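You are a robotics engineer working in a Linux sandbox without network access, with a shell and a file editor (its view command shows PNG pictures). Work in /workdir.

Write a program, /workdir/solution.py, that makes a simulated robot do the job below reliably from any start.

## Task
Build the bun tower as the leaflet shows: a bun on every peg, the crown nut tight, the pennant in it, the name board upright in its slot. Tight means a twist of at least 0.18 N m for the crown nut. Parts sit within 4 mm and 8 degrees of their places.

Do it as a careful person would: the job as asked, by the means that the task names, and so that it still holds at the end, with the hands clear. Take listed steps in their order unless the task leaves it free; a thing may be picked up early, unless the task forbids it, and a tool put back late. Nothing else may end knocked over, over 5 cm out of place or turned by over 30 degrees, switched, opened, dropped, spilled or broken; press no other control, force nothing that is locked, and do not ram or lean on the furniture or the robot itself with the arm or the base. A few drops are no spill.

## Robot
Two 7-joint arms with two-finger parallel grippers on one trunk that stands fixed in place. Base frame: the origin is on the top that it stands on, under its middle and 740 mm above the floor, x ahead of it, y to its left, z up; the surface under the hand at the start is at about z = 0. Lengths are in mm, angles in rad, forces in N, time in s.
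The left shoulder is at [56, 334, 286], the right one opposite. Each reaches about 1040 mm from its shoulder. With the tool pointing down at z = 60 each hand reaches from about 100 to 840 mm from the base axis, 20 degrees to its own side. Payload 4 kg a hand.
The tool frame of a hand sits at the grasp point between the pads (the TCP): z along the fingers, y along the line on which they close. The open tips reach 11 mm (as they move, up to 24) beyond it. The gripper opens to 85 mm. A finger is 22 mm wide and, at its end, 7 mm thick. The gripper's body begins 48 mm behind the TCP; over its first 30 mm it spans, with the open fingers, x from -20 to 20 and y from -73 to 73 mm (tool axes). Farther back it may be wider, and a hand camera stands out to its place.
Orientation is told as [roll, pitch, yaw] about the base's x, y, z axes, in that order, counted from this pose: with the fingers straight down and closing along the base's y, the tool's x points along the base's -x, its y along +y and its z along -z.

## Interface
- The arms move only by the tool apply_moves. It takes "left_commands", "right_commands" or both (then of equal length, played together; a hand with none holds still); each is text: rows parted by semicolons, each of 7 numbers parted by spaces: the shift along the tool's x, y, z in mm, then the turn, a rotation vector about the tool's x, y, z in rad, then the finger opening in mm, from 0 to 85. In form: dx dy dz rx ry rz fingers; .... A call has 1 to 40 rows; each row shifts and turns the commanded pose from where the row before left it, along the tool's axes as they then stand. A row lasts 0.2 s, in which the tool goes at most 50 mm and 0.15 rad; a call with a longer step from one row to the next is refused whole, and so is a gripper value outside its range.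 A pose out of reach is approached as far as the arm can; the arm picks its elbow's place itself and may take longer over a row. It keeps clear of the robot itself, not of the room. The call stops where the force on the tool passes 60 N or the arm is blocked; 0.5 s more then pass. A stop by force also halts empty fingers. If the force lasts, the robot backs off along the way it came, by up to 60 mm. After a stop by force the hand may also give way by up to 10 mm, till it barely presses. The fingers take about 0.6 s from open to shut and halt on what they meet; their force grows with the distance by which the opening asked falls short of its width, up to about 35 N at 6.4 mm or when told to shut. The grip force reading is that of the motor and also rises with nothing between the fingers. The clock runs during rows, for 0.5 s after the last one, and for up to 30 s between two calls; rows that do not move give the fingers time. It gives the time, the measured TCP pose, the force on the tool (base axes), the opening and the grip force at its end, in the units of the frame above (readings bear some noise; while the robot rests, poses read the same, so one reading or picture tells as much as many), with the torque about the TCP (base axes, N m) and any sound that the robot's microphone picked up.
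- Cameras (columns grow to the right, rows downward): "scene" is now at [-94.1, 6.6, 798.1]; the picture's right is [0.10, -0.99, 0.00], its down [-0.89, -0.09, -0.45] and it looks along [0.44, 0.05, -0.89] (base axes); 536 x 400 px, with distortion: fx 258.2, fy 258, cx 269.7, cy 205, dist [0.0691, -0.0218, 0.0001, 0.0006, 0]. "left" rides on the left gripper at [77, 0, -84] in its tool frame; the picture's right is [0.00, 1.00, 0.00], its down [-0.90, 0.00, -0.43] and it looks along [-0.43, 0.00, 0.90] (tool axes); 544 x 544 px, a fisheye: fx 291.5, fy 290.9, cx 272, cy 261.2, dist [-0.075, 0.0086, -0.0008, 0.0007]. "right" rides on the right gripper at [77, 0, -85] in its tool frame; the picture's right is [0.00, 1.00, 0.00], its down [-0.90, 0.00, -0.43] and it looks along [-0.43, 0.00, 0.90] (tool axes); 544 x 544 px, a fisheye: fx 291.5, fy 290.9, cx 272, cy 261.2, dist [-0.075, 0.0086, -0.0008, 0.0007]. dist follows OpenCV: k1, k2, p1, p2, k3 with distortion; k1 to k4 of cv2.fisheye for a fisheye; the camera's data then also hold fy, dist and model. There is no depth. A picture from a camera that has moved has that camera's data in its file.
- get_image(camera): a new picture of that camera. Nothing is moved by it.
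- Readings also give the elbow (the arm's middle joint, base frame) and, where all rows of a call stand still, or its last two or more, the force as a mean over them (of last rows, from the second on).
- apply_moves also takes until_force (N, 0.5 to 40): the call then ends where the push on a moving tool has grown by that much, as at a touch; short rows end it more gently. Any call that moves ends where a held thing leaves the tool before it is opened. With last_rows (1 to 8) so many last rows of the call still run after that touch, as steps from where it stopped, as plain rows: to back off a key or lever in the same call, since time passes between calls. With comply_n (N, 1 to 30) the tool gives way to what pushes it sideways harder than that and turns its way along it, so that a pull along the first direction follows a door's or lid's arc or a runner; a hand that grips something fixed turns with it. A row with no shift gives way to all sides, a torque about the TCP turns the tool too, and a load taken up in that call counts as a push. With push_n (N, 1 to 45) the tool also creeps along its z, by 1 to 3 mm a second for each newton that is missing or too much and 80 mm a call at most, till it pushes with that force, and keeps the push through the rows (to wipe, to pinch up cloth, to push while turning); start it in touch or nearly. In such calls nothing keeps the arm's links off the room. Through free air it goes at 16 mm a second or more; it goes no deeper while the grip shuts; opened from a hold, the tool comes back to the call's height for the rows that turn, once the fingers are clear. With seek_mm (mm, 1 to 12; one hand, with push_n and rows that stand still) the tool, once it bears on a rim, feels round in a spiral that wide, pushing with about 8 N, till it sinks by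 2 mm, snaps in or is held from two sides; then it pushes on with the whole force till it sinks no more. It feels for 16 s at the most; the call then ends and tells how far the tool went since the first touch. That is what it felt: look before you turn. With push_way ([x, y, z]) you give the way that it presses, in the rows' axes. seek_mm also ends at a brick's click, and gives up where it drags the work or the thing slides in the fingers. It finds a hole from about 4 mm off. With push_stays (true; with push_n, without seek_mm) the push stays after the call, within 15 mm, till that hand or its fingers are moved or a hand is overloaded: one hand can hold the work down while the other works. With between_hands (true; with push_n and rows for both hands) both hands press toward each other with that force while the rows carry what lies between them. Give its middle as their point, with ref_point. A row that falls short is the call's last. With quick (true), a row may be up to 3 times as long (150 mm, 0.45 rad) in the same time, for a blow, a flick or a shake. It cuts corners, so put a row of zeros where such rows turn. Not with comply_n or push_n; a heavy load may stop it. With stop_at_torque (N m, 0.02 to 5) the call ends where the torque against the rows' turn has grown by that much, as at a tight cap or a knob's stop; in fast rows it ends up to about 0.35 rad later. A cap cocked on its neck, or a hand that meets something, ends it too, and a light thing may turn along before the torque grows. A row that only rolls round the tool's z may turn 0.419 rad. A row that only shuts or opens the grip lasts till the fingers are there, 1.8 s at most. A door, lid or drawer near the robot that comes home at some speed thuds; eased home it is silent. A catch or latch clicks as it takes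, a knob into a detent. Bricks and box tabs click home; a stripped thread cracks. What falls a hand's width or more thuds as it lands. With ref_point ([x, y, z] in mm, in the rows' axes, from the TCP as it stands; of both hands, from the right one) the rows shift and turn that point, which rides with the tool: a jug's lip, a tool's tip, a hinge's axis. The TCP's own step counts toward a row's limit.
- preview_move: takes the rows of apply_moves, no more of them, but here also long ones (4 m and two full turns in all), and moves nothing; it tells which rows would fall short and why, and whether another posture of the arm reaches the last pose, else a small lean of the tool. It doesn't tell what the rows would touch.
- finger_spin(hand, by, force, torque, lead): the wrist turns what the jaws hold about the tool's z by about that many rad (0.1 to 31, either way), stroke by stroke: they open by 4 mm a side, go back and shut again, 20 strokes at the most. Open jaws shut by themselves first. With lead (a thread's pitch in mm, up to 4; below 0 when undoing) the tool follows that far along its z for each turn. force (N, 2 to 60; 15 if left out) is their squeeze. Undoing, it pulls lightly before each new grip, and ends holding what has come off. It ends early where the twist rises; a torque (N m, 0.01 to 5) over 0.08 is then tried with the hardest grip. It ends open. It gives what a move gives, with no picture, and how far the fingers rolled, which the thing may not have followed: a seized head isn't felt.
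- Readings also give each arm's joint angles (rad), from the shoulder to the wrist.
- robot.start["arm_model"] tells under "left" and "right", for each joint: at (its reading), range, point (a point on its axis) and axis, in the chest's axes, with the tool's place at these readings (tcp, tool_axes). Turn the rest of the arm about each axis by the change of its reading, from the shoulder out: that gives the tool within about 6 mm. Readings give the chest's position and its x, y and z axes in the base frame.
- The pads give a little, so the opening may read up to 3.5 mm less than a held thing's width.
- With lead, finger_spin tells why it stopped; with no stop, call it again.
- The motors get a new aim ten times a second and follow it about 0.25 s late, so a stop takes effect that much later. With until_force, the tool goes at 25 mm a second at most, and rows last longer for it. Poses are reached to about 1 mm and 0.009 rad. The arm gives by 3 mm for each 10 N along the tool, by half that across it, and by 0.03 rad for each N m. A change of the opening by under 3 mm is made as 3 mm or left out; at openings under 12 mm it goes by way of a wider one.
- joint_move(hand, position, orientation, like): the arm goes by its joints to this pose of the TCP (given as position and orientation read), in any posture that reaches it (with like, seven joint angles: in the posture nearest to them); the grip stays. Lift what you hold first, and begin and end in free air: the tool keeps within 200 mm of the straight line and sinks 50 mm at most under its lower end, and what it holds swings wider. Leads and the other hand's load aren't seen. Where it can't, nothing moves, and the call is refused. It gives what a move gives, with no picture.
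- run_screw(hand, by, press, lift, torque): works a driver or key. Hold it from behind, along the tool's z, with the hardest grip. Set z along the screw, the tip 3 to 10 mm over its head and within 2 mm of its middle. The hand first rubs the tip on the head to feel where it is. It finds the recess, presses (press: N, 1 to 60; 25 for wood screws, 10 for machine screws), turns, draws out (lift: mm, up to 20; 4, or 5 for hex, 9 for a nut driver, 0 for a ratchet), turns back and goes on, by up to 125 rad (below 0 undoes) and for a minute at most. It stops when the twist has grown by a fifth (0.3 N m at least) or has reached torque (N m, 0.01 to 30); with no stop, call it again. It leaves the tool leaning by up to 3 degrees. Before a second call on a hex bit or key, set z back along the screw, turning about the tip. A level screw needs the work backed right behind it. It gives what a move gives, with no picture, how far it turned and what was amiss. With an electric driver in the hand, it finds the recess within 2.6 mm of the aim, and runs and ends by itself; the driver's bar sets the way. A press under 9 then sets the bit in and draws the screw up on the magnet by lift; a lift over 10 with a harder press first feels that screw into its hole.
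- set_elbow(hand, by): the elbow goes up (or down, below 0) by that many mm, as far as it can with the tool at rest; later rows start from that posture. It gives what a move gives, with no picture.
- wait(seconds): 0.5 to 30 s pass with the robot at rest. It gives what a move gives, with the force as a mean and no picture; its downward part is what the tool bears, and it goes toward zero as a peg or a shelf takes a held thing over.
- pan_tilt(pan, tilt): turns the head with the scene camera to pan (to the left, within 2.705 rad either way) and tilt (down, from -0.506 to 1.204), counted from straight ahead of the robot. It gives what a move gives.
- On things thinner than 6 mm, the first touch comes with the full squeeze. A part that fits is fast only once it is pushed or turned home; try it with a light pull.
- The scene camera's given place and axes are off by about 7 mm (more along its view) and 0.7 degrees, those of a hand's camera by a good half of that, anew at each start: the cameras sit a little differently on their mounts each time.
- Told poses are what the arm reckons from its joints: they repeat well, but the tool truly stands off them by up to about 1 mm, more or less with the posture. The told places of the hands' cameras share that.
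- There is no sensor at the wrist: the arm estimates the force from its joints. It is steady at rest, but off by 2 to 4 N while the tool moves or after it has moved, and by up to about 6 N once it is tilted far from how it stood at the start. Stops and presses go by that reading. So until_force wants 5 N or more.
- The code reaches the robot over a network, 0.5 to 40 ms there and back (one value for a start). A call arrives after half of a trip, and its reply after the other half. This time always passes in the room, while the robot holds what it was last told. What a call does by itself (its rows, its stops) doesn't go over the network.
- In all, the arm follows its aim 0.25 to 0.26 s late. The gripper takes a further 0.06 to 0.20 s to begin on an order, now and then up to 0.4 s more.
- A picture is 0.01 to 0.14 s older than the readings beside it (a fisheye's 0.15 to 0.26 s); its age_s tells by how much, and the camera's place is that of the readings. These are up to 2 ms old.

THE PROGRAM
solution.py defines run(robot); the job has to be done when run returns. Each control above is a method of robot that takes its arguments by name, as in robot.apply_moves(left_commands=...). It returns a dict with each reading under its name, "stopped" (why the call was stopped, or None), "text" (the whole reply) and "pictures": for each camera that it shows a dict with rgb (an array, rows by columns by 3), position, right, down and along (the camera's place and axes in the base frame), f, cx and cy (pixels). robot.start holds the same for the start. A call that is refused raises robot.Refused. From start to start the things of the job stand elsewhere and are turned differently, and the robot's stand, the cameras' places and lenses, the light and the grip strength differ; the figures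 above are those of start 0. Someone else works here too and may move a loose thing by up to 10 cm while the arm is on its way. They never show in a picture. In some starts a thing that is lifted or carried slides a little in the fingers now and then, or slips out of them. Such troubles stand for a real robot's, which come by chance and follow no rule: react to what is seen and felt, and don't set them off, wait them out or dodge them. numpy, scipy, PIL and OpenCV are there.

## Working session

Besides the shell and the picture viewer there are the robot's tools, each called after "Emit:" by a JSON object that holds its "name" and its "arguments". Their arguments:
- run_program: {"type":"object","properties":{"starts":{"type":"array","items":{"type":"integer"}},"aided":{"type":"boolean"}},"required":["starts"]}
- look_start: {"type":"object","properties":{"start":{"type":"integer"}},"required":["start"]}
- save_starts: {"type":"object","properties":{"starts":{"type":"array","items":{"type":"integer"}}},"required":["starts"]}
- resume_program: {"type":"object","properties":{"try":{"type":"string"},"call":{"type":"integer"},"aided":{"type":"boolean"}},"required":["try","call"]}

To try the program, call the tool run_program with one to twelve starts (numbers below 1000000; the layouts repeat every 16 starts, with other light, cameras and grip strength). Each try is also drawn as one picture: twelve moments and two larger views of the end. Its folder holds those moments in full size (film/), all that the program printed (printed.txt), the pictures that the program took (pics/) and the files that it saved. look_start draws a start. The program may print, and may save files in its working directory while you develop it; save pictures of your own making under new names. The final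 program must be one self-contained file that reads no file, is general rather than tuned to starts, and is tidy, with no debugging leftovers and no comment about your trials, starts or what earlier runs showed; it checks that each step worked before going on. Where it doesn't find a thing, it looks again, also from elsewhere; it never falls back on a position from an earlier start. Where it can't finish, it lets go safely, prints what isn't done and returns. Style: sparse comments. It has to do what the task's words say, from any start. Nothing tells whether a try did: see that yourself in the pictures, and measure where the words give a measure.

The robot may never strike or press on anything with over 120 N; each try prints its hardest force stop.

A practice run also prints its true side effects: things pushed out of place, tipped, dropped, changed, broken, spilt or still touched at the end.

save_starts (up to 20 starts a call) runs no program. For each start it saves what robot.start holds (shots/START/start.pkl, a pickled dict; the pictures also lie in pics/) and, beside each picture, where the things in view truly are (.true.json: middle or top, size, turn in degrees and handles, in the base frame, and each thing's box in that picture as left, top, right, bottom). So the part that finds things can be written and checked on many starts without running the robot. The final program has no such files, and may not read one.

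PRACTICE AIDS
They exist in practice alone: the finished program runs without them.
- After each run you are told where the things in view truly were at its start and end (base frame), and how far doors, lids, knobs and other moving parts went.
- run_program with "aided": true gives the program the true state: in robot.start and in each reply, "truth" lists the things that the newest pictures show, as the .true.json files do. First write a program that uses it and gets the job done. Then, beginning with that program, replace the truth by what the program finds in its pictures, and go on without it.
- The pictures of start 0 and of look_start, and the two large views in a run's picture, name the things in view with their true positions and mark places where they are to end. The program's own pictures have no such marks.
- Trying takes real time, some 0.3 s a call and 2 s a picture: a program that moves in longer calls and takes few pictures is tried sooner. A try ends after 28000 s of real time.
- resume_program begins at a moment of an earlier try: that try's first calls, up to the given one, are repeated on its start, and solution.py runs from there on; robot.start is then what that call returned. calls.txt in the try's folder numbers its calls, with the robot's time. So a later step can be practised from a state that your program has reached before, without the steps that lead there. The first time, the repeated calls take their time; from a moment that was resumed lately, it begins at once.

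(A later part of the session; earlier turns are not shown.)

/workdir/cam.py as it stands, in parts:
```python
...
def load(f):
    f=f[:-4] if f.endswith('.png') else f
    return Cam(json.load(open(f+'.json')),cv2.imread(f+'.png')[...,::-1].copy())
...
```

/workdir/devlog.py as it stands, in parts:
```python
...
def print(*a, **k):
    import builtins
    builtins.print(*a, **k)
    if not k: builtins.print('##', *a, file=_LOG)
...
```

```bash
cd /workdir && cp -r runs/027_* keep/ ; python3 sm.py runs/027_start69 runs/027_start63 runs/027_start49; grep -n -B1 "stopped on its way" runs/027_start69/log.txt | cut -c1-330 | head -24; grep -n -B1 "stopped on its way" runs/027_start63/log.txt | cut -c1-330
```

```text
027_start69  | bun:r <it is not where it was> | bun:r . | bun:l-0.25 . | bun:l0.45 . | bun:l 9 9 S . | bun:r . | wid:r0.45 t0.0 . | bun:l . | bun:l . C(1.5,1.4|0.87) | bun:r-0.25 . | bun:r . | sma:r t4.4 . | bun:l-0.25 <the left arm stopped on it> <it fell from the fingers> | bun:l-0.25 . q8 | bun:r . | bun:l-1.38F168 <the fingers did not close > | bun:r-1.38F168 <the fingers did not close > | bun:r-1.38F168 <the fingers did not close > | bun:r-1.38F168 <the fingers did not close > | bun:l-1.38F168 <it is not where it was> <no way to take it was seen> | bun:l-1.38F180 <it has to be taken another> | bun:l-0.8F110 <it has to be taken another> UNWIND 147 . . . 62 . . 193 | bun:lF165 DOWN-lying | bun:l-1.38F173 CREEP <the left arm stopped on it> | bun:r-1.38F173 <the left arm stopped on it> | bun:r-1.38F173 <the left arm stopped on it> | bun:r-1.38F173 <the left arm stopped on it> | bun:r-1.38F173 <the fingers did not close > | bun:l-1.38F169 <the left arm stopped on it> | bun:r-1.38F169 UNWIND 306 . . . 62 . -2 32 <the fingers did not close > | bun:r-1.38F169 <the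 right arm stopped on i> | bun:r-1.38F169 <the right arm stopped on i> | bun:l-1.38F169 <the left arm stopped on it> | bun:r-1.38F169 <the left arm stopped on it> | bun:r-1.38F169 <the left arm stopped on it> | bun:r-1.38F169 <the left arm stopped on it> | bun:r-1.38F169 <the left arm stopped on it> | bun:r-1.38F169 <the left arm stopped on it> <1 x bun, 1 x crown nut, 1 >
027_start63  | bun:r-0.25 <it is not where it was> | bun:r0.25 <it is not where it was> | bun:r0.6 . . C(1.6,1.4|0.56) | bun:r0.45 . C(-0.1,3.2|0.62) | bun:r0.25 . | bun:r0.25 . | bun:r0.45 . C(0.8,-2.6|0.59) | wid:r0.45 t-0.4 112 107 97 . | bun:r . | bun:r0.45 . | bun:r . | bun:r0.25 H(0.3,0.5,5.1|-149,85,-0|0.62) 8 7 7 6 6 S 5 5 <it did not go in> H(0.9,-0.4,0.5|-149,85,-0|0.85) 8 8 S 8 8 <it did not go in> DOWN | bun:r 7 . q-9 | sma:r t-5.0 . | bun:r . | bun:r0.25 <the right arm stopped on i> | bun:r0.45 <the right arm stopped on i> | bun:r0.45 . C(0.8,0.4|0.35) | bun:r . | cro:r . sp206 sp203 sp201 sp200 | pen:r . . | nam:r . <## The bun tower is built.>
027_start49  | bun:l 7 6 . | bun:l . | bun:l . | bun:l . C(-3.2,-1.9|0.83) | bun:l 8 8 S . | wid:r0.45 t6.1 . | bun:l . | bun:r . | bun:l . | bun:r0.25 . | sma:r t-8.0 T? . | bun:l . | bun:r-0.25 . | bun:r0.25 . | cro:r0.65 DOWN UNWIND 150 . . . 85 . . 157 | cro:l . sp206 sp202 sp200 sp201 | pen:r . UNWIND 148 . . . 51 . . 114 | nam:r DOWN | nam:l0.1 12 12 12 12 12 12 12 12 12 12 12 12 . C(1.8,1.2|0.13) <## The bun tower is built.>
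318-  500 l [ 381.2 -268.7  222.6] err [-124.9   20.4   25.5] [   2    1 -290] F [-1.4  2.1  2. ] g 3.2 q -0.3 1.1 -0.9  heard: thud | stopped in row 12 (left hand): the held thing left the tool; the commanded pose is now the measured one
319:## bun: the left arm stopped on its way
--
589-  1068 l [316.2 -61.4  40.1] err [  37.3 -201.4  294.9] [  146  1207 -1121] F [-0.7  2.9  1.7] g 62.4 q 1.9 -1.9 -3.1  left hand out of reach, approached as far as the arm can: row 12 (row 12: joint 7 at its end (1 is at the shoulder); short by 9.0 mm and 0.07 rad)
590:## bun: the left arm stopped on its way
--
594-  1070 l [148.4 842.4 350. ] err [  204.4 -1104.2   -10.7] [  -45  -247 -1159] F [-0.7  2.1  1.4] g 62.4 q 1.9 -1.9 -3.1  left hand out of reach, approached as far as the arm can: row 1 (row 1: joint 7 at its end (1 is at the shoulder); short by 11.0 mm and 0.0 rad)
595:## bun: the left arm stopped on its way
--
599-  1072 l [148.4 842.4 350. ] err [  202.6 -1105.1    -7.2] [  -36  -255 -1166] F [-1.2  1.3  1.7] g 62.4 q 1.9 -1.9 -3.1  left hand out of reach, approached as far as the arm can: row 1 (row 1: joint 7 at its end (1 is at the shoulder); short by 8.0 mm and 0.0 rad)
600:## bun: the left arm stopped on its way
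--
604-  1073 l [148.4 842.4 350. ] err [  201.8 -1104.     -3.2] [  -39  -254 -1173] F [0.4 2.6 0.6] g 62.4 q 1.9 -1.9 -3.1  left hand out of reach, approached as far as the arm can: row 1 (row 1: joint 7 at its end (1 is at the shoulder); short by 4.0 mm and 0.0 rad)
605:## bun: the left arm stopped on its way
--
623-  1128 l [307.9 -44.8  40.1] err [359.  164.6 310.6] [-136  427   18] F [1.  2.4 2.9] g 62.4 q 2.3 -1.3 -3.1  left hand out of reach, approached as far as the arm can: row 38 (row 38: joint 7 at its end (1 is at the shoulder); short by 37.0 mm and 0.035 rad)
624:## bun: the left arm stopped on its way
--
661-  1178 r [307.3 -41.5  40.1] err [ -3.7   4.3 272.3] [-13 -14  -2] F [-2.6 -1.3  5.2] g 62.4 q -1.1 2.0 -3.0  right hand out of reach, approached as far as the arm can: row 18 (row 18: joint 4, 6 at its end (1 is at the shoulder); short by 22.0 mm and 0.0 rad)
662:## bun: the right arm stopped on its way
--
666-  1182 r [307.3 -41.5  40.1] err [ -0.6   2.5 272.5] [ -2   2 -10] F [-2.9 -0.8  5.2] g 62.4 q -1.2 2.0 -3.0  right hand out of reach, approached as far as the arm can: row 6 (row 6: joint 4, 6 at its end (1 is at the shoulder); short by 31.0 mm and 0.0 rad)
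667:## bun: the right arm stopped on its way
--
391-  543 r [  -1.  -134.4   94.4] err [-0.6  0.4 82.1] [-3  4  1] F [-0.4 -1.7  0.4] g 62.4 q -0.9 1.0 -0.3  right hand out of reach, approached as far as the arm can: row 25 (row 25: the arm would meet the robot's body; short by 38.0 mm and 0.0 rad)
392:## bun: the right arm stopped on its way
--
395-  544 r [ -22.1 -128.4   90.2] err [20.7 -5.6 86.4] [ 173  105 -524] F [-0.3 -1.8  0.5] g 62.4 q -0.9 1.0 -0.3  right hand out of reach, approached as far as the arm can: row 2 (row 2: the arm would meet the robot's body; short by 5.0 mm and 0.087 rad)
396:## bun: the right arm stopped on its way
```

```bash
cd /workdir && n=$(grep -n "FALLEN" runs/027_start69/log.txt | head -1 | cut -d: -f1); sed -n "$n,+150p" runs/027_start69/log.txt | grep -v "^clear" | grep -v "  look" | cut -c1-190 | head -75
```

```text
take bun [ 247.2 -175.5    0.5] left -1.38 -1.83 5.2 FALLEN 168
  625 r [ 148.4 -842.4  350. ] err [ 0.6 -0.6  0.7] [ 4  2 -2] F [-1.3  0.5 -0.9] g 62.4 q 0.8 1.7 1.3  
  638 l [264.3 -93.3  40.1] err [-6.6 -0.7 -0.5] [-3  3 -6] F [-0.6  5.9  1.7] g 62.0 q -1.1 -0.0 2.2  
  641 l [ 247.2 -160.1   26.8] err [ 7.2 31.4  8.1] [12 -2 -8] F [-2.2  5.8  4.3] g 62.0 q -1.1 -0.1 2.2  stopped in row 9 (left hand): TOUCH
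  642 l [ 254.4 -128.7   34.9] err [0.1 0.  0.2] [-2  2  1] F [-1.9  6.9  6.2] g 62.0 q -1.1 -0.1 2.2  
  643 l [272.8 -62.6  49.1] err [-0.5 -0.1 -2.9] [-15   7   4] F [-0.3  5.7  1.7] g 62.0 q -1.1 0.1 2.2  
## bun: the fingers did not close on it
take bun [ 247.2 -177.1    0.5] right -1.38 -1.06 6.2 FALLEN 168
elbow [-0.468, 1.799, -1.016, 2.14, -0.937, 0.131, 3.021] None
  660 l [148.4 842.4 350. ] err [0.8 0.1 2.5] [ 0  0 -2] F [0.1 1.7 0.4] g 62.0 q -0.1 1.6 1.0  
  674 r [ 202.9 -101.4   40.1] err [1.1 1.6 3.2] [ 3  0 -1] F [-1.8 -1.  -0.2] g 62.4 q 0.3 1.5 -2.8  
  677 r [ 235.4 -160.6   26.8] err [-15.7  29.7   7.9] [14  6 -2] F [-2.7 -1.6 -0.3] g 62.4 q 0.4 1.4 -2.7  stopped in row 10 (right hand): TOUCH
  678 r [ 219.7 -130.9   34.7] err [-0.5  0.2  0.4] [-2 -5  0] F [-1.3 -2.4  1.8] g 62.4 q 0.4 1.4 -2.8  
  680 r [185.9 -70.8  49.1] err [-0.8  0.7 -0.8] [-11  -1   1] F [-2.7 -0.6 -0.4] g 62.4 q 0.3 1.6 -2.8  
## bun: the fingers did not close on it
take bun [ 246.  -176.5    0.5] right -1.38 -1.13 9.3 FALLEN 168
  682 r [206.7 -98.1  40.1] err [-0.6 -0.1  0.1] [-11  -3   0] F [-2.8 -0.9  1.7] g 62.4 q 0.3 1.6 -2.8  
  685 r [ 235.5 -159.4   26.8] err [-19.7  40.6   9.3] [0 2 0] F [-1.8 -0.1  2.4] g 62.4 q 0.4 1.5 -2.7  stopped in row 7 (right hand): TOUCH
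  686 r [ 215.8 -118.8   36.1] err [0.1 0.  0.1] [-1 -1  2] F [-1.4 -0.4  4.3] g 62.4 q 0.4 1.5 -2.7  
  687 r [186.3 -56.8  49.5] err [-0.5 -0.3 -2.2] [-10  -4  -1] F [-2.5 -0.4  0.3] g 62.4 q 0.4 1.7 -2.7  
## bun: the fingers did not close on it
take bun [ 245.  -176.     0.5] right -1.38 -1.2 11.2 FALLEN 168
  691 r [211.9 -94.8  40.1] err [ 0.3 -0.4  0.1] [-8 -9  0] F [-2.  -0.7  0.8] g 62.4 q 0.4 1.6 -2.7  
  694 r [ 236.8 -159.    26.8] err [-14.   37.2   9.3] [ 1  0 -4] F [-1.6  0.3  1.8] g 62.4 q 0.4 1.5 -2.7  stopped in row 9 (right hand): TOUCH
  695 r [ 222.8 -121.8   36.1] err [ 0.1  0.  -0.1] [2 1 3] F [-1.4 -0.4  2.9] g 62.4 q 0.4 1.5 -2.7  
  696 r [198.4 -57.6  49.5] err [-0.7  0.  -2.2] [-8 -9  7] F [-2.  -0.6 -0.4] g 62.4 q 0.4 1.7 -2.7  
## bun: the fingers did not close on it
  706 r [ 322.4 -111.9  325.3] err [-2.1  3.9  1.1] [-12  -7   4] F [-1.6  2.  -1.5] g 85.2 q -0.1 1.7 -0.0  
  711 r [ 150.7 -141.8  325.3] err [0.  0.5 0.4] [-14  -6   4] F [ 0.  -0.5 -0.7] g 85.2 q -0.4 1.4 1.3  
  720 r [ 261.6 -275.2  325.3] err [0.5 1.  1.6] [-13  -4   4] F [-2.6  1.1 -0.1] g 85.2 q 0.1 1.4 -1.2  
  724 r [ 439.3 -215.1  324.8] err [0.3 1.2 0.5] [-13  -2   2] F [-2.4  0.3 -1.4] g 85.2 q -0.2 1.7 -0.1  
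  730 r [ 269.5 -175.9  324.8] err [ 0.   0.3 -0.1] [-12  -6  -1] F [-0.6 -0.2 -2. ] g 85.2 q -0.5 1.3 1.4  
  738 r [ 319.8 -342.   324.8] err [0.2 0.3 1.4] [-9 -3  3] F [-1.1  0.7  0.2] g 85.2 q -0.0 1.4 -1.3  
take bun [ 245.1 -176.1    0.5] left -1.38 -1.77 8.4 FALLEN 168
  744 r [ 148.4 -842.4  350. ] err [0.6 0.8 6.5] [-17  -8   0] F [-0.2  0.3 -0.6] g 85.2 q 0.3 1.6 1.1  
  758 l [258.5 -90.9  40.1] err [-0.5  0.9  0. ] [ 3 -1 -3] F [-0.9  6.6  1.7] g 62.0 q -1.1 -0.1 2.6  
## bun: it is not where it was
elbow [-0.101, 1.522, -0.63, 2.197, 1.326, -0.737, 0.611] None
  778 l [148.4 842.4 350. ] err [-2.  -0.6 -1.4] [-1  2  3] F [1.2 0.9 2.5] g 62.0 q 0.5 -1.6 -2.0  
  783 r [ 523.3 -262.3  340. ] err [ 0.1  0.3 -3.1] [-15  -9  -1] F [-2.   0.7  0.2] g 85.2 q -0.1 1.5 -0.0  
  789 r [ 460.6 -183.8  324.8] err [ 0.9 -0.1 -2.5] [-16  -8  -2] F [-0.7 -0.4 -0.7] g 85.2 q -0.5 1.4 1.4  
  798 r [ 485.7 -355.5  324.8] err [-0.1 -0.5  1.6] [-13  -6  -1] F [-1.9  1.5  0.2] g 85.2 q 0.3 1.3 -1.5  
  803 r [ 443.1 -247.   324.8] err [ 0.1  0.  -1.1] [-12 -10   0] F [-2.7  1.  -1.4] g 85.2 q -0.2 1.7 -0.1  
  809 r [ 276.9 -194.3  324.8] err [ 0.6  0.6 -3.1] [-15 -11  -8] F [-1.2 -0.2 -1.2] g 85.2 q -0.5 1.3 1.4  
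  817 r [ 313.7 -363.8  324.8] err [-1.3  0.1  1.4] [-12  -7  -8] F [-1.6  1.4 -0.1] g 85.2 q -0.0 1.4 -1.3  
  823 r [ 523.3 -262.3  220. ] err [ 1.1 -3.   1. ] [-13  -7  -6] F [-1.3  0.2 -2.1] g 85.2 q -0.4 1.1 -0.2  
  830 r [ 482.7 -211.5  210.2] err [ 1.3 -0.6 -1.3] [-12  -7  -5] F [-1.8  0.5  0. ] g 85.2 q -0.8 1.2 1.2  
  840 r [ 499.  -322.6  210.2] err [-0.2 -0.   1.7] [-14  -7  -2] F [-0.5  0.4  0.6] g 85.2 q -0.0 0.9 -1.6  
## bun: no way to take it was seen
  848 r [ 551.4 -598.5  290. ] err [-3.1  0.2  5.2] [-14  -8  -7] F [-1.4  1.4 -1. ] g 85.2 q -0.5 1.5 1.4  
  854 r [362.6 141.2 290. ] err [  4.3   1.7 -11.5] [-13  -8  -6] F [-1.   1.8 -0.1] g 85.2 q -0.8 1.6 1.3  
  857 r [155.2 221.9 290. ] err [-0.3  0.1 -0.3] [-4  1 -1] F [-1.2 -0.9  0.6] g 85.2 q -0.9 1.6 1.3  
  868 r [  81.2 -629.2  290. ] err [ 1.  -0.6  0.5] [0 0 2] F [-0.7 -0.7 -1.4] g 85.2 q 0.4 1.2 0.0  
  871 r [ 222.1 -582.4  290. ] err [ 0.8 -0.6  0.4] [ 1 -2 -4] F [-1.5  1.  -0.5] g 85.2 q 0.1 1.2 0.0  
  874 r [ 323.3 -473.8  290. ] err [ 0.5 -0.5  0.6] [ 4  0 -1] F [-2.1  0.2 -1.5] g 85.2 q -0.1 1.2 0.0  
  877 r [ 360. -330.  290.] err [ 0.3 -0.3  0.5] [ 0 -2  2] F [-1.5  0.8  0.4] g 85.2 q -0.3 1.2 0.0  
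  880 r [ 323.3 -186.2  290. ] err [ 0.2 -0.6  0.2] [-1 -3  1] F [-1.4 -0.8 -0.6] g 85.2 q -0.6 1.2 -0.0  
take bun [ 241.8 -173.1    0. ] left -1.38 -1.83 7.6 FALLEN 180
  888 r [ 148.4 -842.4  350. ] err [ 0.1 -0.6  1.5] [-1 -3  0] F [-1.5  0.5 -1.1] g 85.2 q 0.0 1.6 1.0  
  902 l [263.1 -92.6  40.1] err [-0.1 -0.2  1.8] [-2  2  2] F [-1.6  6.6  3. ] g 62.0 q -0.4 -1.0 0.4  
## bun: it has to be taken another way
take bun [ 245.6 -172.1    0.2] left -0.8 -1.91 1.7 FALLEN 110
  906 l [ 264.  -116.8   81.6] err [ 0.7 -1.   1.6] [-3  0  3] F [-3.   3.6  0.5] g 62.0 q -0.5 -0.4 -0.3  
## bun: it has to be taken another way
  923 l [148.4 842.4 350. ] err [-1.8  0.3 -2.9] [-5  3  4] F [0.1 1.7 0.8] g 61.6 q 0.9 -1.7 -1.8  
  930 r [ 320.9 -115.5  325.5] err [ 0.4 -0.  -0.6] [-4 -3 -3] F [-2.2  1.7 -1. ] g 85.2 q -0.5 1.7 -0.2  
  935 r [ 149.  -144.5  325.5] err [ 0.3 -0.1 -0.8] [-2 -7 -5] F [-0.3 -1.1 -0.6] g 85.2 q -0.7 1.4 1.5  
  943 r [ 259.2 -278.5  325.5] err [ 0.6 -0.7 -0.7] [-4 -7 -6] F [-1.9  1.7 -1.2] g 85.2 q -0.4 1.5 -1.0  
  948 r [ 442.9 -245.3  324.8] err [ 0.8 -1.2 -0.3] [ 1 -3 -3] F [-2.4  1.  -1.9] g 85.2 q -0.8 1.7 -0.3  
  954 r [ 276.5 -193.3  324.8] err [ 0.9  0.1 -0.9] [ -1  -6 -11] F [-1.4 -0.3  0. ] g 85.2 q -2.0 1.5 1.0  
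  959 r [ 277.4 -106.2  360. ] err [ 0.5 -0.4 -0.9] [-2  1 -4] F [-2.2 -0.1 -1.6] g 85.2 q -1.8 1.5 0.2  
```

```bash
cd /workdir && sed -n '560,605p' runs/027_start69/log.txt | grep -v "^clear" | grep -v "  look" | grep -v "^left_\|^right_\|^chest\|^head" | cut -c1-200; ls runs/027_start69/pics | sed -n '1,400p' | grep png | awk 'NR%1==0' | tail -60 | tr '\n' ' '; cat mont.py; grep -n "get_image" runs/027_start69/calls.txt | awk '{print $1,$2,$3,$4}' | sed -n '70,100p' | tr '\n' ';'
```

```text
elbow [-1.101, 0.545, 0.595, 1.056, 2.85, -1.623, -1.934] None
  986 l [ 243.  -173.4  108.7] err [-1.4  0.4 -2.6] [ 5 -1 -5] F [-1.   0.3  2. ] g 62.0 q 0.5 -1.0 -0.6  
  992 l [ 243.1 -173.7   38.7] err [ 0.1  0.1 -0.7] [ 5 -1 -3] F [-1.4  0.3  3. ] g 61.6 q 0.5 -0.9 -0.6  
  994 l [ 243.1 -173.7   38.7] err [ 0.1  0.  -0.6] [ 3 -1 -3] F [-1.5  0.5  3.3] g 44.9 q 0.5 -0.9 -0.6  
  995 l [ 243.1 -173.7   98.7] err [-0.6  0.1 -0.7] [ 5 -1 -5] F [-0.8  1.8  1.1] g 44.9 q 0.5 -1.0 -0.6  
down [390. -20.   0.] lying
  1002 l [388.1 -15.3  72.2] err [ 0.7  0.2 -0.6] [-1  0 -5] F [-0.7  2.3  1.9] g 44.9 q 0.8 -0.7 -1.7  
  1005 l [388.1 -15.3  33.2] err [0.8 0.1 4.4] [ 1  0 -5] F [-0.6  2.4  3.9] g 44.9 q 0.8 -0.6 -1.5  stopped in row 12 (left hand): TOUCH
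  1007 l [388.9 -15.2  37.6] err [0. 0. 0.] [0 0 0] F [-0.5  2.5  3.5] g 62.8 q 0.8 -0.6 -1.5  
  1009 l [380.9   4.4 104.3] err [-0.4  0.3 -0. ] [-2 -1  1] F [-1.1  2.1  1.1] g 62.8 q 0.9 -0.7 -1.7  
  1016 l [148.4 842.4 350. ] err [-2.9 -1.3 -0.3] [ 3 -1 -2] F [0.7 0.  1.3] g 62.8 q 1.3 -1.8 -1.7  
  1024 r [437.4  24.5 210.2] err [ 0.1 -0.4 -3.3] [-4 -4 -2] F [-0.9  1.3 -1.1] g 85.2 q -0.1 1.6 -0.0  
  1031 r [327.7  -1.6 210.2] err [-0.1 -0.3 -1.8] [-2 -1 -1] F [-1.3 -0.5 -0.1] g 85.2 q -0.6 1.0 1.3  
  1041 r [ 148.4 -842.4  350. ] err [-1.9  0.8  4.2] [-4 -4  0] F [-0.6  0.6 -1. ] g 85.2 q 0.4 1.6 1.2  
elbow [-1.133, 0.527, 0.531, 1.063, 2.883, -1.613, -1.958] None
  1053 l [404.5 -83.4 210.2] err [-3.2 -0.4 -0.3] [ 0 -5  1] F [-0.6 -0.4  2.4] g 85.2 q 0.7 -1.7 -2.4  
take bun [391.2 -21.9   0.2] left -1.38 0.51 5.1 FALLEN 173
CREEP
  1068 l [316.2 -61.4  40.1] err [  37.3 -201.4  294.9] [  146  1207 -1121] F [-0.7  2.9  1.7] g 62.4 q 1.9 -1.9 -3.1  left hand out of reach, approached as far as the arm can: row 12 (row 12: joint 7
## bun: the left arm stopped on its way
take bun [391.2 -21.9   0.2] right -1.38 -0.53 5.1 FALLEN 173
elbow [1.534, 1.08, 1.861, 0.747, 1.709, -1.878, -3.063] None
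  1070 l [148.4 842.4 350. ] err [  204.4 -1104.2   -10.7] [  -45  -247 -1159] F [-0.7  2.1  1.4] g 62.4 q 1.9 -1.9 -3.1  left hand out of reach, approached as far as the arm can: row 1 (row 1: joint 
## bun: the left arm stopped on its way
take bun [391.2 -21.9   0.2] right -1.38 -0.53 5.1 FALLEN 173
elbow [1.531, 1.073, 1.861, 0.738, 1.709, -1.883, -3.06] None
  1072 l [148.4 842.4 350. ] err [  202.6 -1105.1    -7.2] [  -36  -255 -1166] F [-1.2  1.3  1.7] g 62.4 q 1.9 -1.9 -3.1  left hand out of reach, approached as far as the arm can: row 1 (row 1: joint 
## bun: the left arm stopped on its way
take bun [391.2 -21.9   0.2] right -1.38 -0.53 5.1 FALLEN 173
elbow [1.532, 1.068, 1.862, 0.728, 1.714, -1.885, -3.063] None
  1073 l [148.4 842.4 350. ] err [  201.8 -1104.     -3.2] [  -39  -254 -1173] F [0.4 2.6 0.6] g 62.4 q 1.9 -1.9 -3.1  left hand out of reach, approached as far as the arm can: row 1 (row 1: joint 7 a
## bun: the left arm stopped on its way
246_left.png 255_right.png 257_right.png 259_right.png 263_left.png 266_left.png 269_left.png 277_left.png 282_right.png 286_right.png 289_right.png 295_right.png 300_left.png 304_left.png 311_right.png 315_right.png 317_right.png 321_right.png 323_right.png 327_right.png 329_right.png 332_right.png 334_right.png 336_right.png 338_right.png 340_right.png 345_left.png 350_right.png 352_right.png 355_right.png 357_right.png 359_right.png 361_right.png 363_right.png 365_right.png 368_right.png 370_right.png 373_right.png 376_right.png 378_right.png 380_right.png 382_right.png 384_right.png 389_left.png 391_left.png 395_right.png 398_right.png 400_right.png 402_right.png 404_right.png 408_right.png 414_left.png 417_left.png 425_right.png 427_right.png 433_left.png 447_right.png 451_right.png 463_right.png 467_right.png import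 sys,cv2,numpy as np
# mont.py out scale cols rot files...
out,sc,cols,rot=sys.argv[1],float(sys.argv[2]),int(sys.argv[3]),int(sys.argv[4])
ims=[]
for f in sys.argv[5:]:
    crop=None
    if '@' in f: f,c=f.split('@'); crop=[int(v) for v in c.split(',')]
    im=cv2.imread(f)
    if crop: im=im[crop[1]:crop[3],crop[0]:crop[2]]
    if rot: im=im[::-1,::-1]
    im=cv2.resize(im,None,fx=sc,fy=sc,interpolation=cv2.INTER_CUBIC if sc>1 else cv2.INTER_AREA)
    cv2.putText(im,f.split('/')[-1][:-4],(3,14),0,.5,(255,255,0),1)
    ims.append(im)
H=max(i.shape[0] for i in ims);W=max(i.shape[1] for i in ims)
ims=[cv2.copyMakeBorder(i,0,H-i.shape[0],0,W-i.shape[1],0) for i in ims]
while len(ims)%cols: ims.append(np.zeros_like(ims[0]))
cv2.imwrite(out,np.vstack([np.hstack(ims[i:i+cols]) for i in range(0,len(ims),cols)]))
246:246 602.4 s get_image;249:249 609.0 s get_image;255:255 617.3 s get_image;259:259 638.2 s get_image;263:263 643.4 s get_image;269:269 674.2 s get_image;273:273 679.6 s get_image;275:275 682.4 s get_image;279:279 687.1 s get_image;281:281 691.4 s get_image;285:285 696.5 s get_image;287:287 705.8 s get_image;289:289 711.3 s get_image;291:291 719.8 s get_image;293:293 724.5 s get_image;295:295 730.1 s get_image;297:297 738.5 s get_image;301:301 757.9 s get_image;306:306 783.1 s get_image;308:308 789.0 s get_image;310:310 797.5 s get_image;312:312 802.9 s get_image;314:314 808.6 s get_image;316:316 817.0 s get_image;318:318 823.2 s get_image;320:320 829.5 s get_image;322:322 839.9 s get_image;324:324 848.1 s get_image;327:327 856.9 s get_image;330:330 867.8 s get_image;332:332 870.8 s get_image;
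```

```bash
cd /workdir && P=runs/027_start69/pics; ls $P | grep png | sed -n '55,75p' | tr '\n' ' '; sed -n 255,264p runs/027_start69/calls.txt | cut -c1-100
```

```text
209_right.png 213_right.png 216_right.png 223_right.png 225_right.png 229_right.png 232_right.png 238_right.png 243_left.png 246_left.png 255_right.png 257_right.png 259_right.png 263_left.png 266_left.png 269_left.png 277_left.png 282_right.png 286_right.png 289_right.png 295_right.png 255 617.3 s get_image
256 625.0 s apply_moves
257 633.5 s apply_moves
258 638.2 s apply_moves
259 638.2 s get_image
260 641.2 s apply_moves
261 642.1 s apply_moves
262 643.4 s apply_moves
263 643.4 s get_image
264 646.8 s set_elbow
```

```bash
cd /workdir && cat dv.py | head -70; python3 - <<'E'
import json,glob
for f in sorted(glob.glob('runs/027_start69/pics/*.json')):
    j=json.load(open(f))
    if 'true' in f: continue
    n=int(f.split('/')[-1][:3])
    if 280<n<350: print(f.split('/')[-1][:-5],[round(x) for x in j['position']],end='; ')
E
```

```text
import glob,json,pickle,os
for f in sorted(glob.glob('/workdir/src/p[0-8]_*.py')): exec(compile(open(f).read(),f,'exec'),globals())
def pic(f):
    f=f[:-4] if f.endswith('.png') else f
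    d=json.load(open(f+'.json')); d['rgb']=cv2.imread(f+'.png')[...,::-1].copy(); return d
def V(f,mount=np.zeros(6)):
    d=pic(f); v=View(d,np.array(mount,float)); v.rgb=d['rgb']; return v
M0=np.array([6.38,3.58,4.28,-6.65,0.82,1.71]); MOLD=np.array([6.19,2.71,4.37,-6.25,-0.06,0.91])
def overlay(v,sets,centre,half,size=420,pts=False):
    c=v.project(centre); r=max(half/v.pixel_size(centre),8); s=size/(2*r)
    A=np.array([[-s,0,size/2+s*c[0]],[0,-s,size/2+s*c[1]]])
    im=cv2.warpAffine(v.rgb,A,(size,size),flags=cv2.INTER_CUBIC)
    for P,pose in sets:
        if pts: q=P
        else: q=outline(v,P,pose)[0]
        for u in v.project(pose.carry(q)):
            u=A@[*u,1]
            if np.all(abs(u)<1e4): cv2.circle(im,(int(round(u[0])),int(round(u[1]))),1 if pts else 0,(0,255,255),-1)
    return im
def save(n,ims,cols=4):
    H=max(i.shape[0] for i in ims);W=max(i.shape[1] for i in ims)
    ims=[cv2.copyMakeBorder(i,0,H-i.shape[0],0,W-i.shape[1],0) for i in ims]
    while len(ims)%cols: ims.append(np.zeros_like(ims[0]))
    cv2.imwrite(n,np.vstack([np.hstack(ims[i:i+cols]) for i in range(0,len(ims),cols)])[...,::-1])
I=np.eye(3)
def unclick(v,centre,half,size,uv):
    c=v.project(centre); r=max(half/v.pixel_size(centre),8); s=size/(2*r)
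    return c-(np.array(uv,float)-size/2)/s
def tri(obs):
    A=np.zeros((3,3));b=np.zeros(3)
    for v,u in obs:
        d=v.rays(u); M=I-np.outer(d,d); A+=M; b+=M@v.position
    p=np.linalg.solve(A,b)
    return p,[round(float(np.linalg.norm(np.cross(v.rays(u),p-v.position))),1) for v,u in obs]

U=Pose.upright
np.set_printoptions(precision=1,suppress=True,linewidth=200)
def truth(n):
    T={}
    for c in ('scene','left','right'):
        for t in json.load(open(f'/workdir/shots/{n%16}/pics/000_{c}.true.json'))['things']: T[tuple(t['centre'])]=t
    return list(T.values())
import re
def mounts(run):
    L=open(f'/workdir/{"keep" if os.path.exists("/workdir/keep/"+run) else "runs"}/{run}/log.txt').read()
    return {a:np.array(re.findall(r'look %s \[([^\]]*)\]'%a[0],L)[-1].split(),float) for a in ('left','right')}
def tool(v):
    p,ax=v.told; c=np.array([[0,1,0],[-.9028,0,-.4301],[-.4301,0,.9028]]).T
    R=ax@c.T; return Pose(p-R@np.array([77,0,-84.5]),R)
def views(run,test=lambda T:True,lo=0,hi=9999):
    M=mounts(run)
    for f in sorted(glob.glob(f'/workdir/{"keep" if os.path.exists("/workdir/keep/"+run) else "runs"}/{run}/pics/*t.png')):
        k=int(f.split('/')[-1].split('_')[0])
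        if not lo<=k<=hi: continue
        d=json.load(open(f[:-4]+'.json')); ax=np.array([d[q] for q in ('right','down','along')]).T
        class W: told=(np.array(d['position']),ax)
        T=tool(W)
        if test(T):
            v=V(f,M[f[:-4].split('_')[-1]]); v.k=k; v.T=T; yield v
def note(*a): pass
def label(im,t):
    im=np.ascontiguousarray(im); cv2.putText(im,str(t),(3,14),0,.45,(0,255,255),1); return im
def installs(run):
    """(kind name, peg, planned place, view at the hover, base after, final tool position) per install"""
    L=open(f'/workdir/{"keep" if os.path.exists("/workdir/keep/"+run) else "runs"}/{run}/log.txt').read().split('\n'); lo=0
    vec=lambda l,i=0: np.array(re.findall(r'\[([^\]]*)\]',l)[i].split(),float)
    for i,l in enumerate(L):
        if l.startswith('install'):
            j=next((j for j in range(i,min(i+8,len(L))) if L[j].startswith('in hand')),None)
            if j is None: continue
282_right [126, 158, 182]; 286_right [126, 159, 112]; 289_right [381, -282, 309]; 295_right [382, -281, 310]; 300_left [275, -29, 131]; 304_left [289, 3, 137]; 311_right [172, -38, 136]; 315_right [153, -8, 140]; 317_right [178, -34, 131]; 321_right [157, 8, 139]; 323_right [188, -29, 132]; 327_right [173, 9, 139]; 329_right [395, -42, 386]; 332_right [56, -109, 384]; 334_right [281, -371, 387]; 336_right [534, -182, 384]; 338_right [195, -109, 383]; 340_right [299, -438, 386]; 345_left [270, -25, 132]; 
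```

```bash
cd /workdir && P=runs/027_start69/pics; python3 mont.py v/a.png 0.75 4 1 $P/300_left.png $P/311_right.png $P/323_right.png $P/345_left.png
```

```text
(no output)
```

View /workdir/v/a.png

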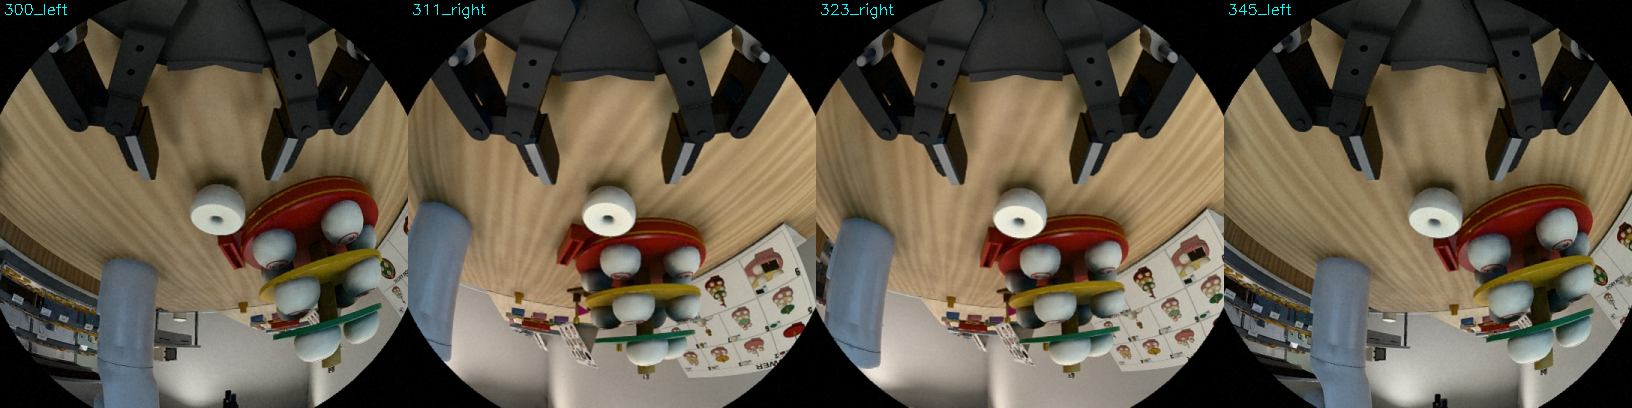

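```bash
cd /workdir && grep -h -A9 "FALLEN" keep/025_*/log.txt keep/026_*/log.txt | grep -v "  look\|^elbow\|842\|^clear" | grep -A4 -E "take .* -(1\.[0-9]+|0\.[789]) " | cut -c1-150 | head -60
```

```text
take small tier [ 389.5 -138.6    0. ] left 0 -1.37 0.2 FALLEN 10
  1448 l [ 389.1 -136.5  134. ] err [0.6 0.9 0. ] [2 4 1] F [-0.5  3.  -2.3] g 48.4 q -0.1 1.1 0.3  
  1452 l [ 390.1 -135.6   64. ] err [0.2 0.5 0.3] [2 4 1] F [-0.3  1.6 -0.2] g 48.4 q -0.1 0.9 0.3  
  1453 l [ 390.1 -135.6   64. ] err [0.2 0.5 0.5] [2 5 1] F [-0.2  1.7  0. ] g 21.6 q -0.1 0.9 0.3  
  1455 l [ 390.1 -135.6  124. ] err [0.2 1.3 0.5] [2 5 1] F [-1.5  3.1 -4.3] g 21.6 q -0.1 1.1 0.3  
--
take pennant [389.9 100.2   0. ] right -1.1 1.57 1.8 FALLEN 86
  2132 r [389.9  22.8  53. ] err [ 1.8 -0.1  2.8] [ 3  6 -3] F [-2.1 -0.1 -1.1] g 36.4 q 0.5 1.6 3.1  
  2136 r [387.3  87.   21.3] err [0.9 0.7 0.4] [ 3  8 -4] F [-1.5 -1.3 -0.7] g 36.4 q 0.5 1.5 3.0  
  2138 r [388.3  87.5  22.1] err [0.4 0.2 0.4] [ 3  8 -4] F [-1.  -0.3 -0.8] g 12.7 q 0.5 1.5 3.0  
  2140 r [388.3  87.5  82.1] err [ 0.8 -0.8 -0.1] [ 1  8 -3] F [-1.5  0.4 -3.7] g 12.7 q 0.5 1.5 2.9  
--
take pennant [274.  220.8   0. ] right -1.1 2.11 0.9 FALLEN 86
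  2207 r [313.5 154.2  53. ] err [ 5.7 -0.6  2.3] [ 2 -4 -3] F [-2.1 -0.3  0.4] g 36.4 q -0.6 0.7 2.6  
  2211 r [278.7 208.3  21.3] err [1.8 0.7 1.2] [ 2 -4 -3] F [-0.7 -1.7 -0.9] g 36.4 q -0.7 0.5 2.7  
  2213 r [280.  208.8  22.1] err [ 1.4 -0.3  0.2] [ 2 -4 -3] F [-2.2 -1.4 -1. ] g 12.7 q -0.7 0.5 2.7  
  2214 r [280.  208.8  82.1] err [-0.1  0.   0.6] [ 0 -5 -5] F [-2.5 -1.3 -1.7] g 12.7 q -0.7 0.5 2.6  
--
take pennant [361.9 129.2   0. ] right -1.1 -0.05 1.1 FALLEN 86
  2281 r [284.6 132.8  53. ] err [ 1.8 -0.1 -1.7] [ 1  4 -4] F [-2.4  1.2 -1.4] g 36.4 q -0.5 -1.6 0.3  
  2285 r [345.4 130.3  21.3] err [-0.1 -1.1 -1.5] [-2  4 -1] F [-2.9  2.3 -2.4] g 36.4 q -0.5 -1.5 0.3  
  2286 r [345.3 129.5  20.2] err [0.2 0.8 0.7] [-1  3  1] F [-3.   1.7 -2.2] g 12.7 q -0.5 -1.5 0.3  
  2288 r [345.3 129.5  80.2] err [0.6 0.3 0.2] [-1  4  1] F [-1.7  1.7 -1.9] g 0.0 q -0.5 -1.5 0.4  stopped in row 6 (right hand): the held thing left
--
take bun [323.1 107.8   0.7] left -1.38 -2.09 3.4 FALLEN 166
  492 l [359.5 176.8  40.1] err [ 0.8 -0.6 -1.3] [-3 -1 -6] F [-1.8  1.5  1.4] g 62.4 q -0.9 1.2 2.2  
## bun: it has to be taken another way
take bun [317.9 102.8   0.1] left -1.2 -2.13 0.9 FALLEN 122
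  497 l [360.5 172.   53.3] err [ 1.2 -0.8 -0.7] [-4 -1 -1] F [0.5 0.8 0. ] g 62.4 q -0.9 1.1 2.1  
  503 l [325.9 116.3  27.9] err [-0.3 -0.4 -0.5] [-4 -1 -3] F [-0.4  1.7  0.1] g 62.4 q -0.9 0.9 2.1  
  505 l [325.9 116.3  27.9] err [ 0.6 -0.3 -0.5] [-5  0 -3] F [-0.7  1.1  0.9] g 45.2 q -0.9 0.9 2.1  
  506 l [325.9 116.3  87.9] err [ 0.1  0.5 -0.3] [-3  0 -4] F [-0.2  2.5 -0.2] g 45.2 q -1.0 0.9 2.1  
--
take bun [376.  -55.8  24.3] right -1.25 1.57 14.6 FALLEN 170
  886 r [ 377.1 -139.9   74.7] err [ 0.8 -2.2  0.9] [-5 -3 -6] F [-0.9 -1.1 -0.1] g 62.4 q -0.8 0.5 2.8  
  893 r [377.  -75.   52.6] err [ 0.9 -1.  -0.3] [-5 -3 -5] F [-0.6  0.   0.3] g 62.4 q -0.9 0.2 2.6  
  894 r [377.  -75.   52.6] err [ 1.  -1.2 -0.2] [-5 -4 -7] F [-0.6  0.2  0.5] g 44.0 q -0.9 0.2 2.6  
  896 r [377.  -75.  112.6] err [ 0.1 -0.5  0.5] [-7 -4 -7] F [-1.2  1.8 -1.9] g 44.0 q -1.0 0.2 2.5  
--
take name board [480.8 221.3   0. ] right -1.1 -0.01 1.6 FALLEN 89
  1287 r [410.4 221.8  49.4] err [ 8.4 -2.4 -2.1] [-3 -1 -8] F [-0.4  2.7 -1.1] g 85.2 q 0.7 0.7 -2.2  
  1292 r [472.3 221.1  17.7] err [ 1.6 -0.8 -0.4] [-3 -1 -5] F [-1.8  3.  -0.8] g 85.2 q 0.7 0.6 -2.2  
  1294 r [473.4 220.5  17.4] err [ 0.4 -0.6 -0. ] [ -3  -1 -10] F [-0.5  3.6 -1.4] g 70.0 q 0.7 0.6 -2.2  
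  1296 r [473.4 220.5  77.4] err [ 0.8 -1.2 -0.7] [ -3   1 -10] F [ 0.1  3.2 -2.2] g 70.0 q 0.7 0.7 -2.1  
```

```bash
cd /workdir && grep -h -B1 -A22 "^unwind" runs/027_start69/log.txt runs/027_start49/log.txt | grep -E "^unwind|right_joint angles|^  [0-9]+ . .* 360. \]" | cut -c1-170; grep -h -A22 "^unwind" runs/027_start49/log.txt | sed -n '17,23p' | cut -c1-200; cat sab.py plan.py exp2.py
```

```text
  959 r [ 277.4 -106.2  360. ] err [ 0.5 -0.4 -0.9] [-2  1 -4] F [-2.2 -0.1 -1.6] g 85.2 q -1.8 1.5 0.2  
unwind [0.7988460000120825, 0, 0, 1.665, 0, 1.457, 0.152] t: 964.3
right_joint angles: [0.211, 0.017, -0.586, 1.677, 0.009, 1.45, -0.003]
  1134 l [306.2 138.4 360. ] err [-0.9 -1.  -0.4] [ 2 -2  2] F [-0.9  1.3  1.6] g 62.4 q 2.1 -1.8 -2.2  
unwind [-0.6686040882674129, 0, 0, 1.716, 0, -1.824, -2.164] t: 1146.7
right_joint angles: [-1.447, 0.494, -0.052, 1.047, 0.014, 1.593, 0.997]
  694 r [ 173.1 -620.8  360. ] err [ 0.2  0.6 -0.1] [ 3 -3  1] F [-0.5  0.7 -1.5] g 16.6 q 2.3 1.5 0.1  
unwind [-1.202541423523628, 0, 0, 1.712, 0, 1.457, 0.11] t: 701.0
right_joint angles: [-0.803, -0.009, 0.401, 1.696, 0.002, 1.457, 0.007]
  1086 r [ 277.4 -106.2  360. ] err [0.2 0.3 0. ] [-5 -5  0] F [-1.3  0.   0.8] g 85.1 q -1.6 1.5 0.2  
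unwind [0.8070486212336059, 0, 0, 1.662, 0, 1.473, 0.243] t: 1091.2
right_joint angles: [0.349, 0.016, -0.463, 1.676, 0.016, 1.454, -0.014]
right_elbow: [55.1, -333.1, 706.9]
chest position: [0.1, 0.1, 285.9]
chest axes: [[1.0, 0.0, 0.0], [0.0, 1.0, 0.0], [0.0, 0.0, 1.0]]
head pan, tilt: [-0.347, 1.176]
clear
  712 r [247.2  47.5  77.2] err [ 1.1 -0.8  0.1] [ 2 -3 -2] F [ 1.  -0.3  0.6] g 16.6 q -0.4 1.6 -0.4  
  714 r [247.2  47.5  38.2] err [ 1.4 -1.9  3.9] [ 1  0 -3] F [0.2 0.1 2.9] g 16.6 q -0.4 1.5 -0.4  stopped in row 12 (right hand): TOUCH


# dev only: let parts fall on purpose, to practise the recovery
class _Sab:
    def __init__(self, robot): self._r = robot; self.fuse = None; self.truth = {}
    def __getattr__(self, n): return getattr(self._r, n)
    def get_image(self, **k):
        r = self._r.get_image(**k)
        if r.get('truth') is not None:
            import json
            open('truth.jsonl', 'a').write(json.dumps({'pos': list(map(float, r['pictures'][k['camera']]['position'])), 'truth': r['truth']}, default=float) + '\n')
        return r
    def apply_moves(self, **k):
        key = next(n for n in k if n.endswith('_commands')); rows = [r.split() for r in k[key].split(';')]
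        moving = any(abs(float(x)) > 1e-4 for r in rows for x in r[:6])
        if self.fuse is None or float(rows[0][6]) > 0 or not moving or 'push_n' in k: return self._r.apply_moves(**k)
        if self.fuse >= len(rows):
            self.fuse -= len(rows); return self._r.apply_moves(**k)
        n, self.fuse = self.fuse, None
        rows = (rows + [['0'] * 7] * 3)[:n + 3]
        rows = [r[:6] + ['85' if i >= n else '0'] for i, r in enumerate(rows)] + [['0'] * 7] * 4
        r = dict(self._r.apply_moves(**{key: ';'.join(' '.join(x) for x in rows[:40])}))
        r['stopped'] = 'the held thing left the tool'; r['text'] += '\nDROPPED'
        return r
PLAN = [(0,1),(1,1),(2,1),(3,1),(4,1),(16,1),(5,1),(6,1),(10,1),(14,1),(15,1)]


def run(robot):
    import traceback
    robot = _Sab(robot)
    rng = np.random.default_rng(int(abs(sum(robot.start['pictures']['scene']['position'])) * 1000))
    b = Builder(robot); b.survey()
    seats = list(leaflet()); todo = []
    _inst = b.install
    def install(seat):
        load, arm = b.load, b.load.arm
        turn = b.planner.turn_to_seat(load, seat)
        if todo and turn is not None:
            todo.clear()
            goal = load.tool_for(b.table.place_of(seat), turn).raised(seat.kind.entry + LOOK_UNDER)
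            n = len(arm.rows(b.planner.route(arm, load.shape(), goal), 45))
            robot.fuse = int(rng.uniform(0, 1.05 if seat.kind is BUN else 0.6) * n)
            note('drop', seat.kind.name, robot.fuse, n)
        return _inst(seat)
    b.install = install
    for i, drop in PLAN:
        b.seat = seats[i]; b.table.mislaid = None; todo[:] = [1] * drop
        try:
            b.persist(b.fill, 8, "no")
            if b.seat.kind is NUT: b.persist(b.tighten, 3, "loose")
        except Exception as e:
            log(traceback.format_exc()); print('FAIL', b.seat.kind.name, repr(e)[:80])
            if b.load:
                try: b.put_down(b.seat)
                except Exception:
                    if b.load: b.let_go()
    b.finish()
```

```bash
cd /workdir
cat > solution.py <<'E'
import numpy as np
def run(robot):
    def jm(p,o,like):
        try:
            r=robot.joint_move(hand='left',position=p,orientation=o,like=like); print(round(r['t']),r['left_joint angles'],r['stopped']); return r
        except robot.Refused as e: print('refused',str(e)[:200])
    jm([372,330,400],[0,0,3.14],[0,0,0,1.7,0,1.5,0])
    jm([372,330,400],[0,0,3.14],[0,0,0,1.7,2.9,-1.5,2.9])
    jm([372,330,400],[0,0,1.6],[0,0,0,1.7,2.9,-1.5,-1.6])
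    jm([372,330,400],[0,0,1.6],[0,0,0,1.7,2.9,-1.5,1.6])
    jm([372,330,400],[0,0,3.14],[0,0,0,1.7,0,1.5,0])
E
```

```text
(no output)
```

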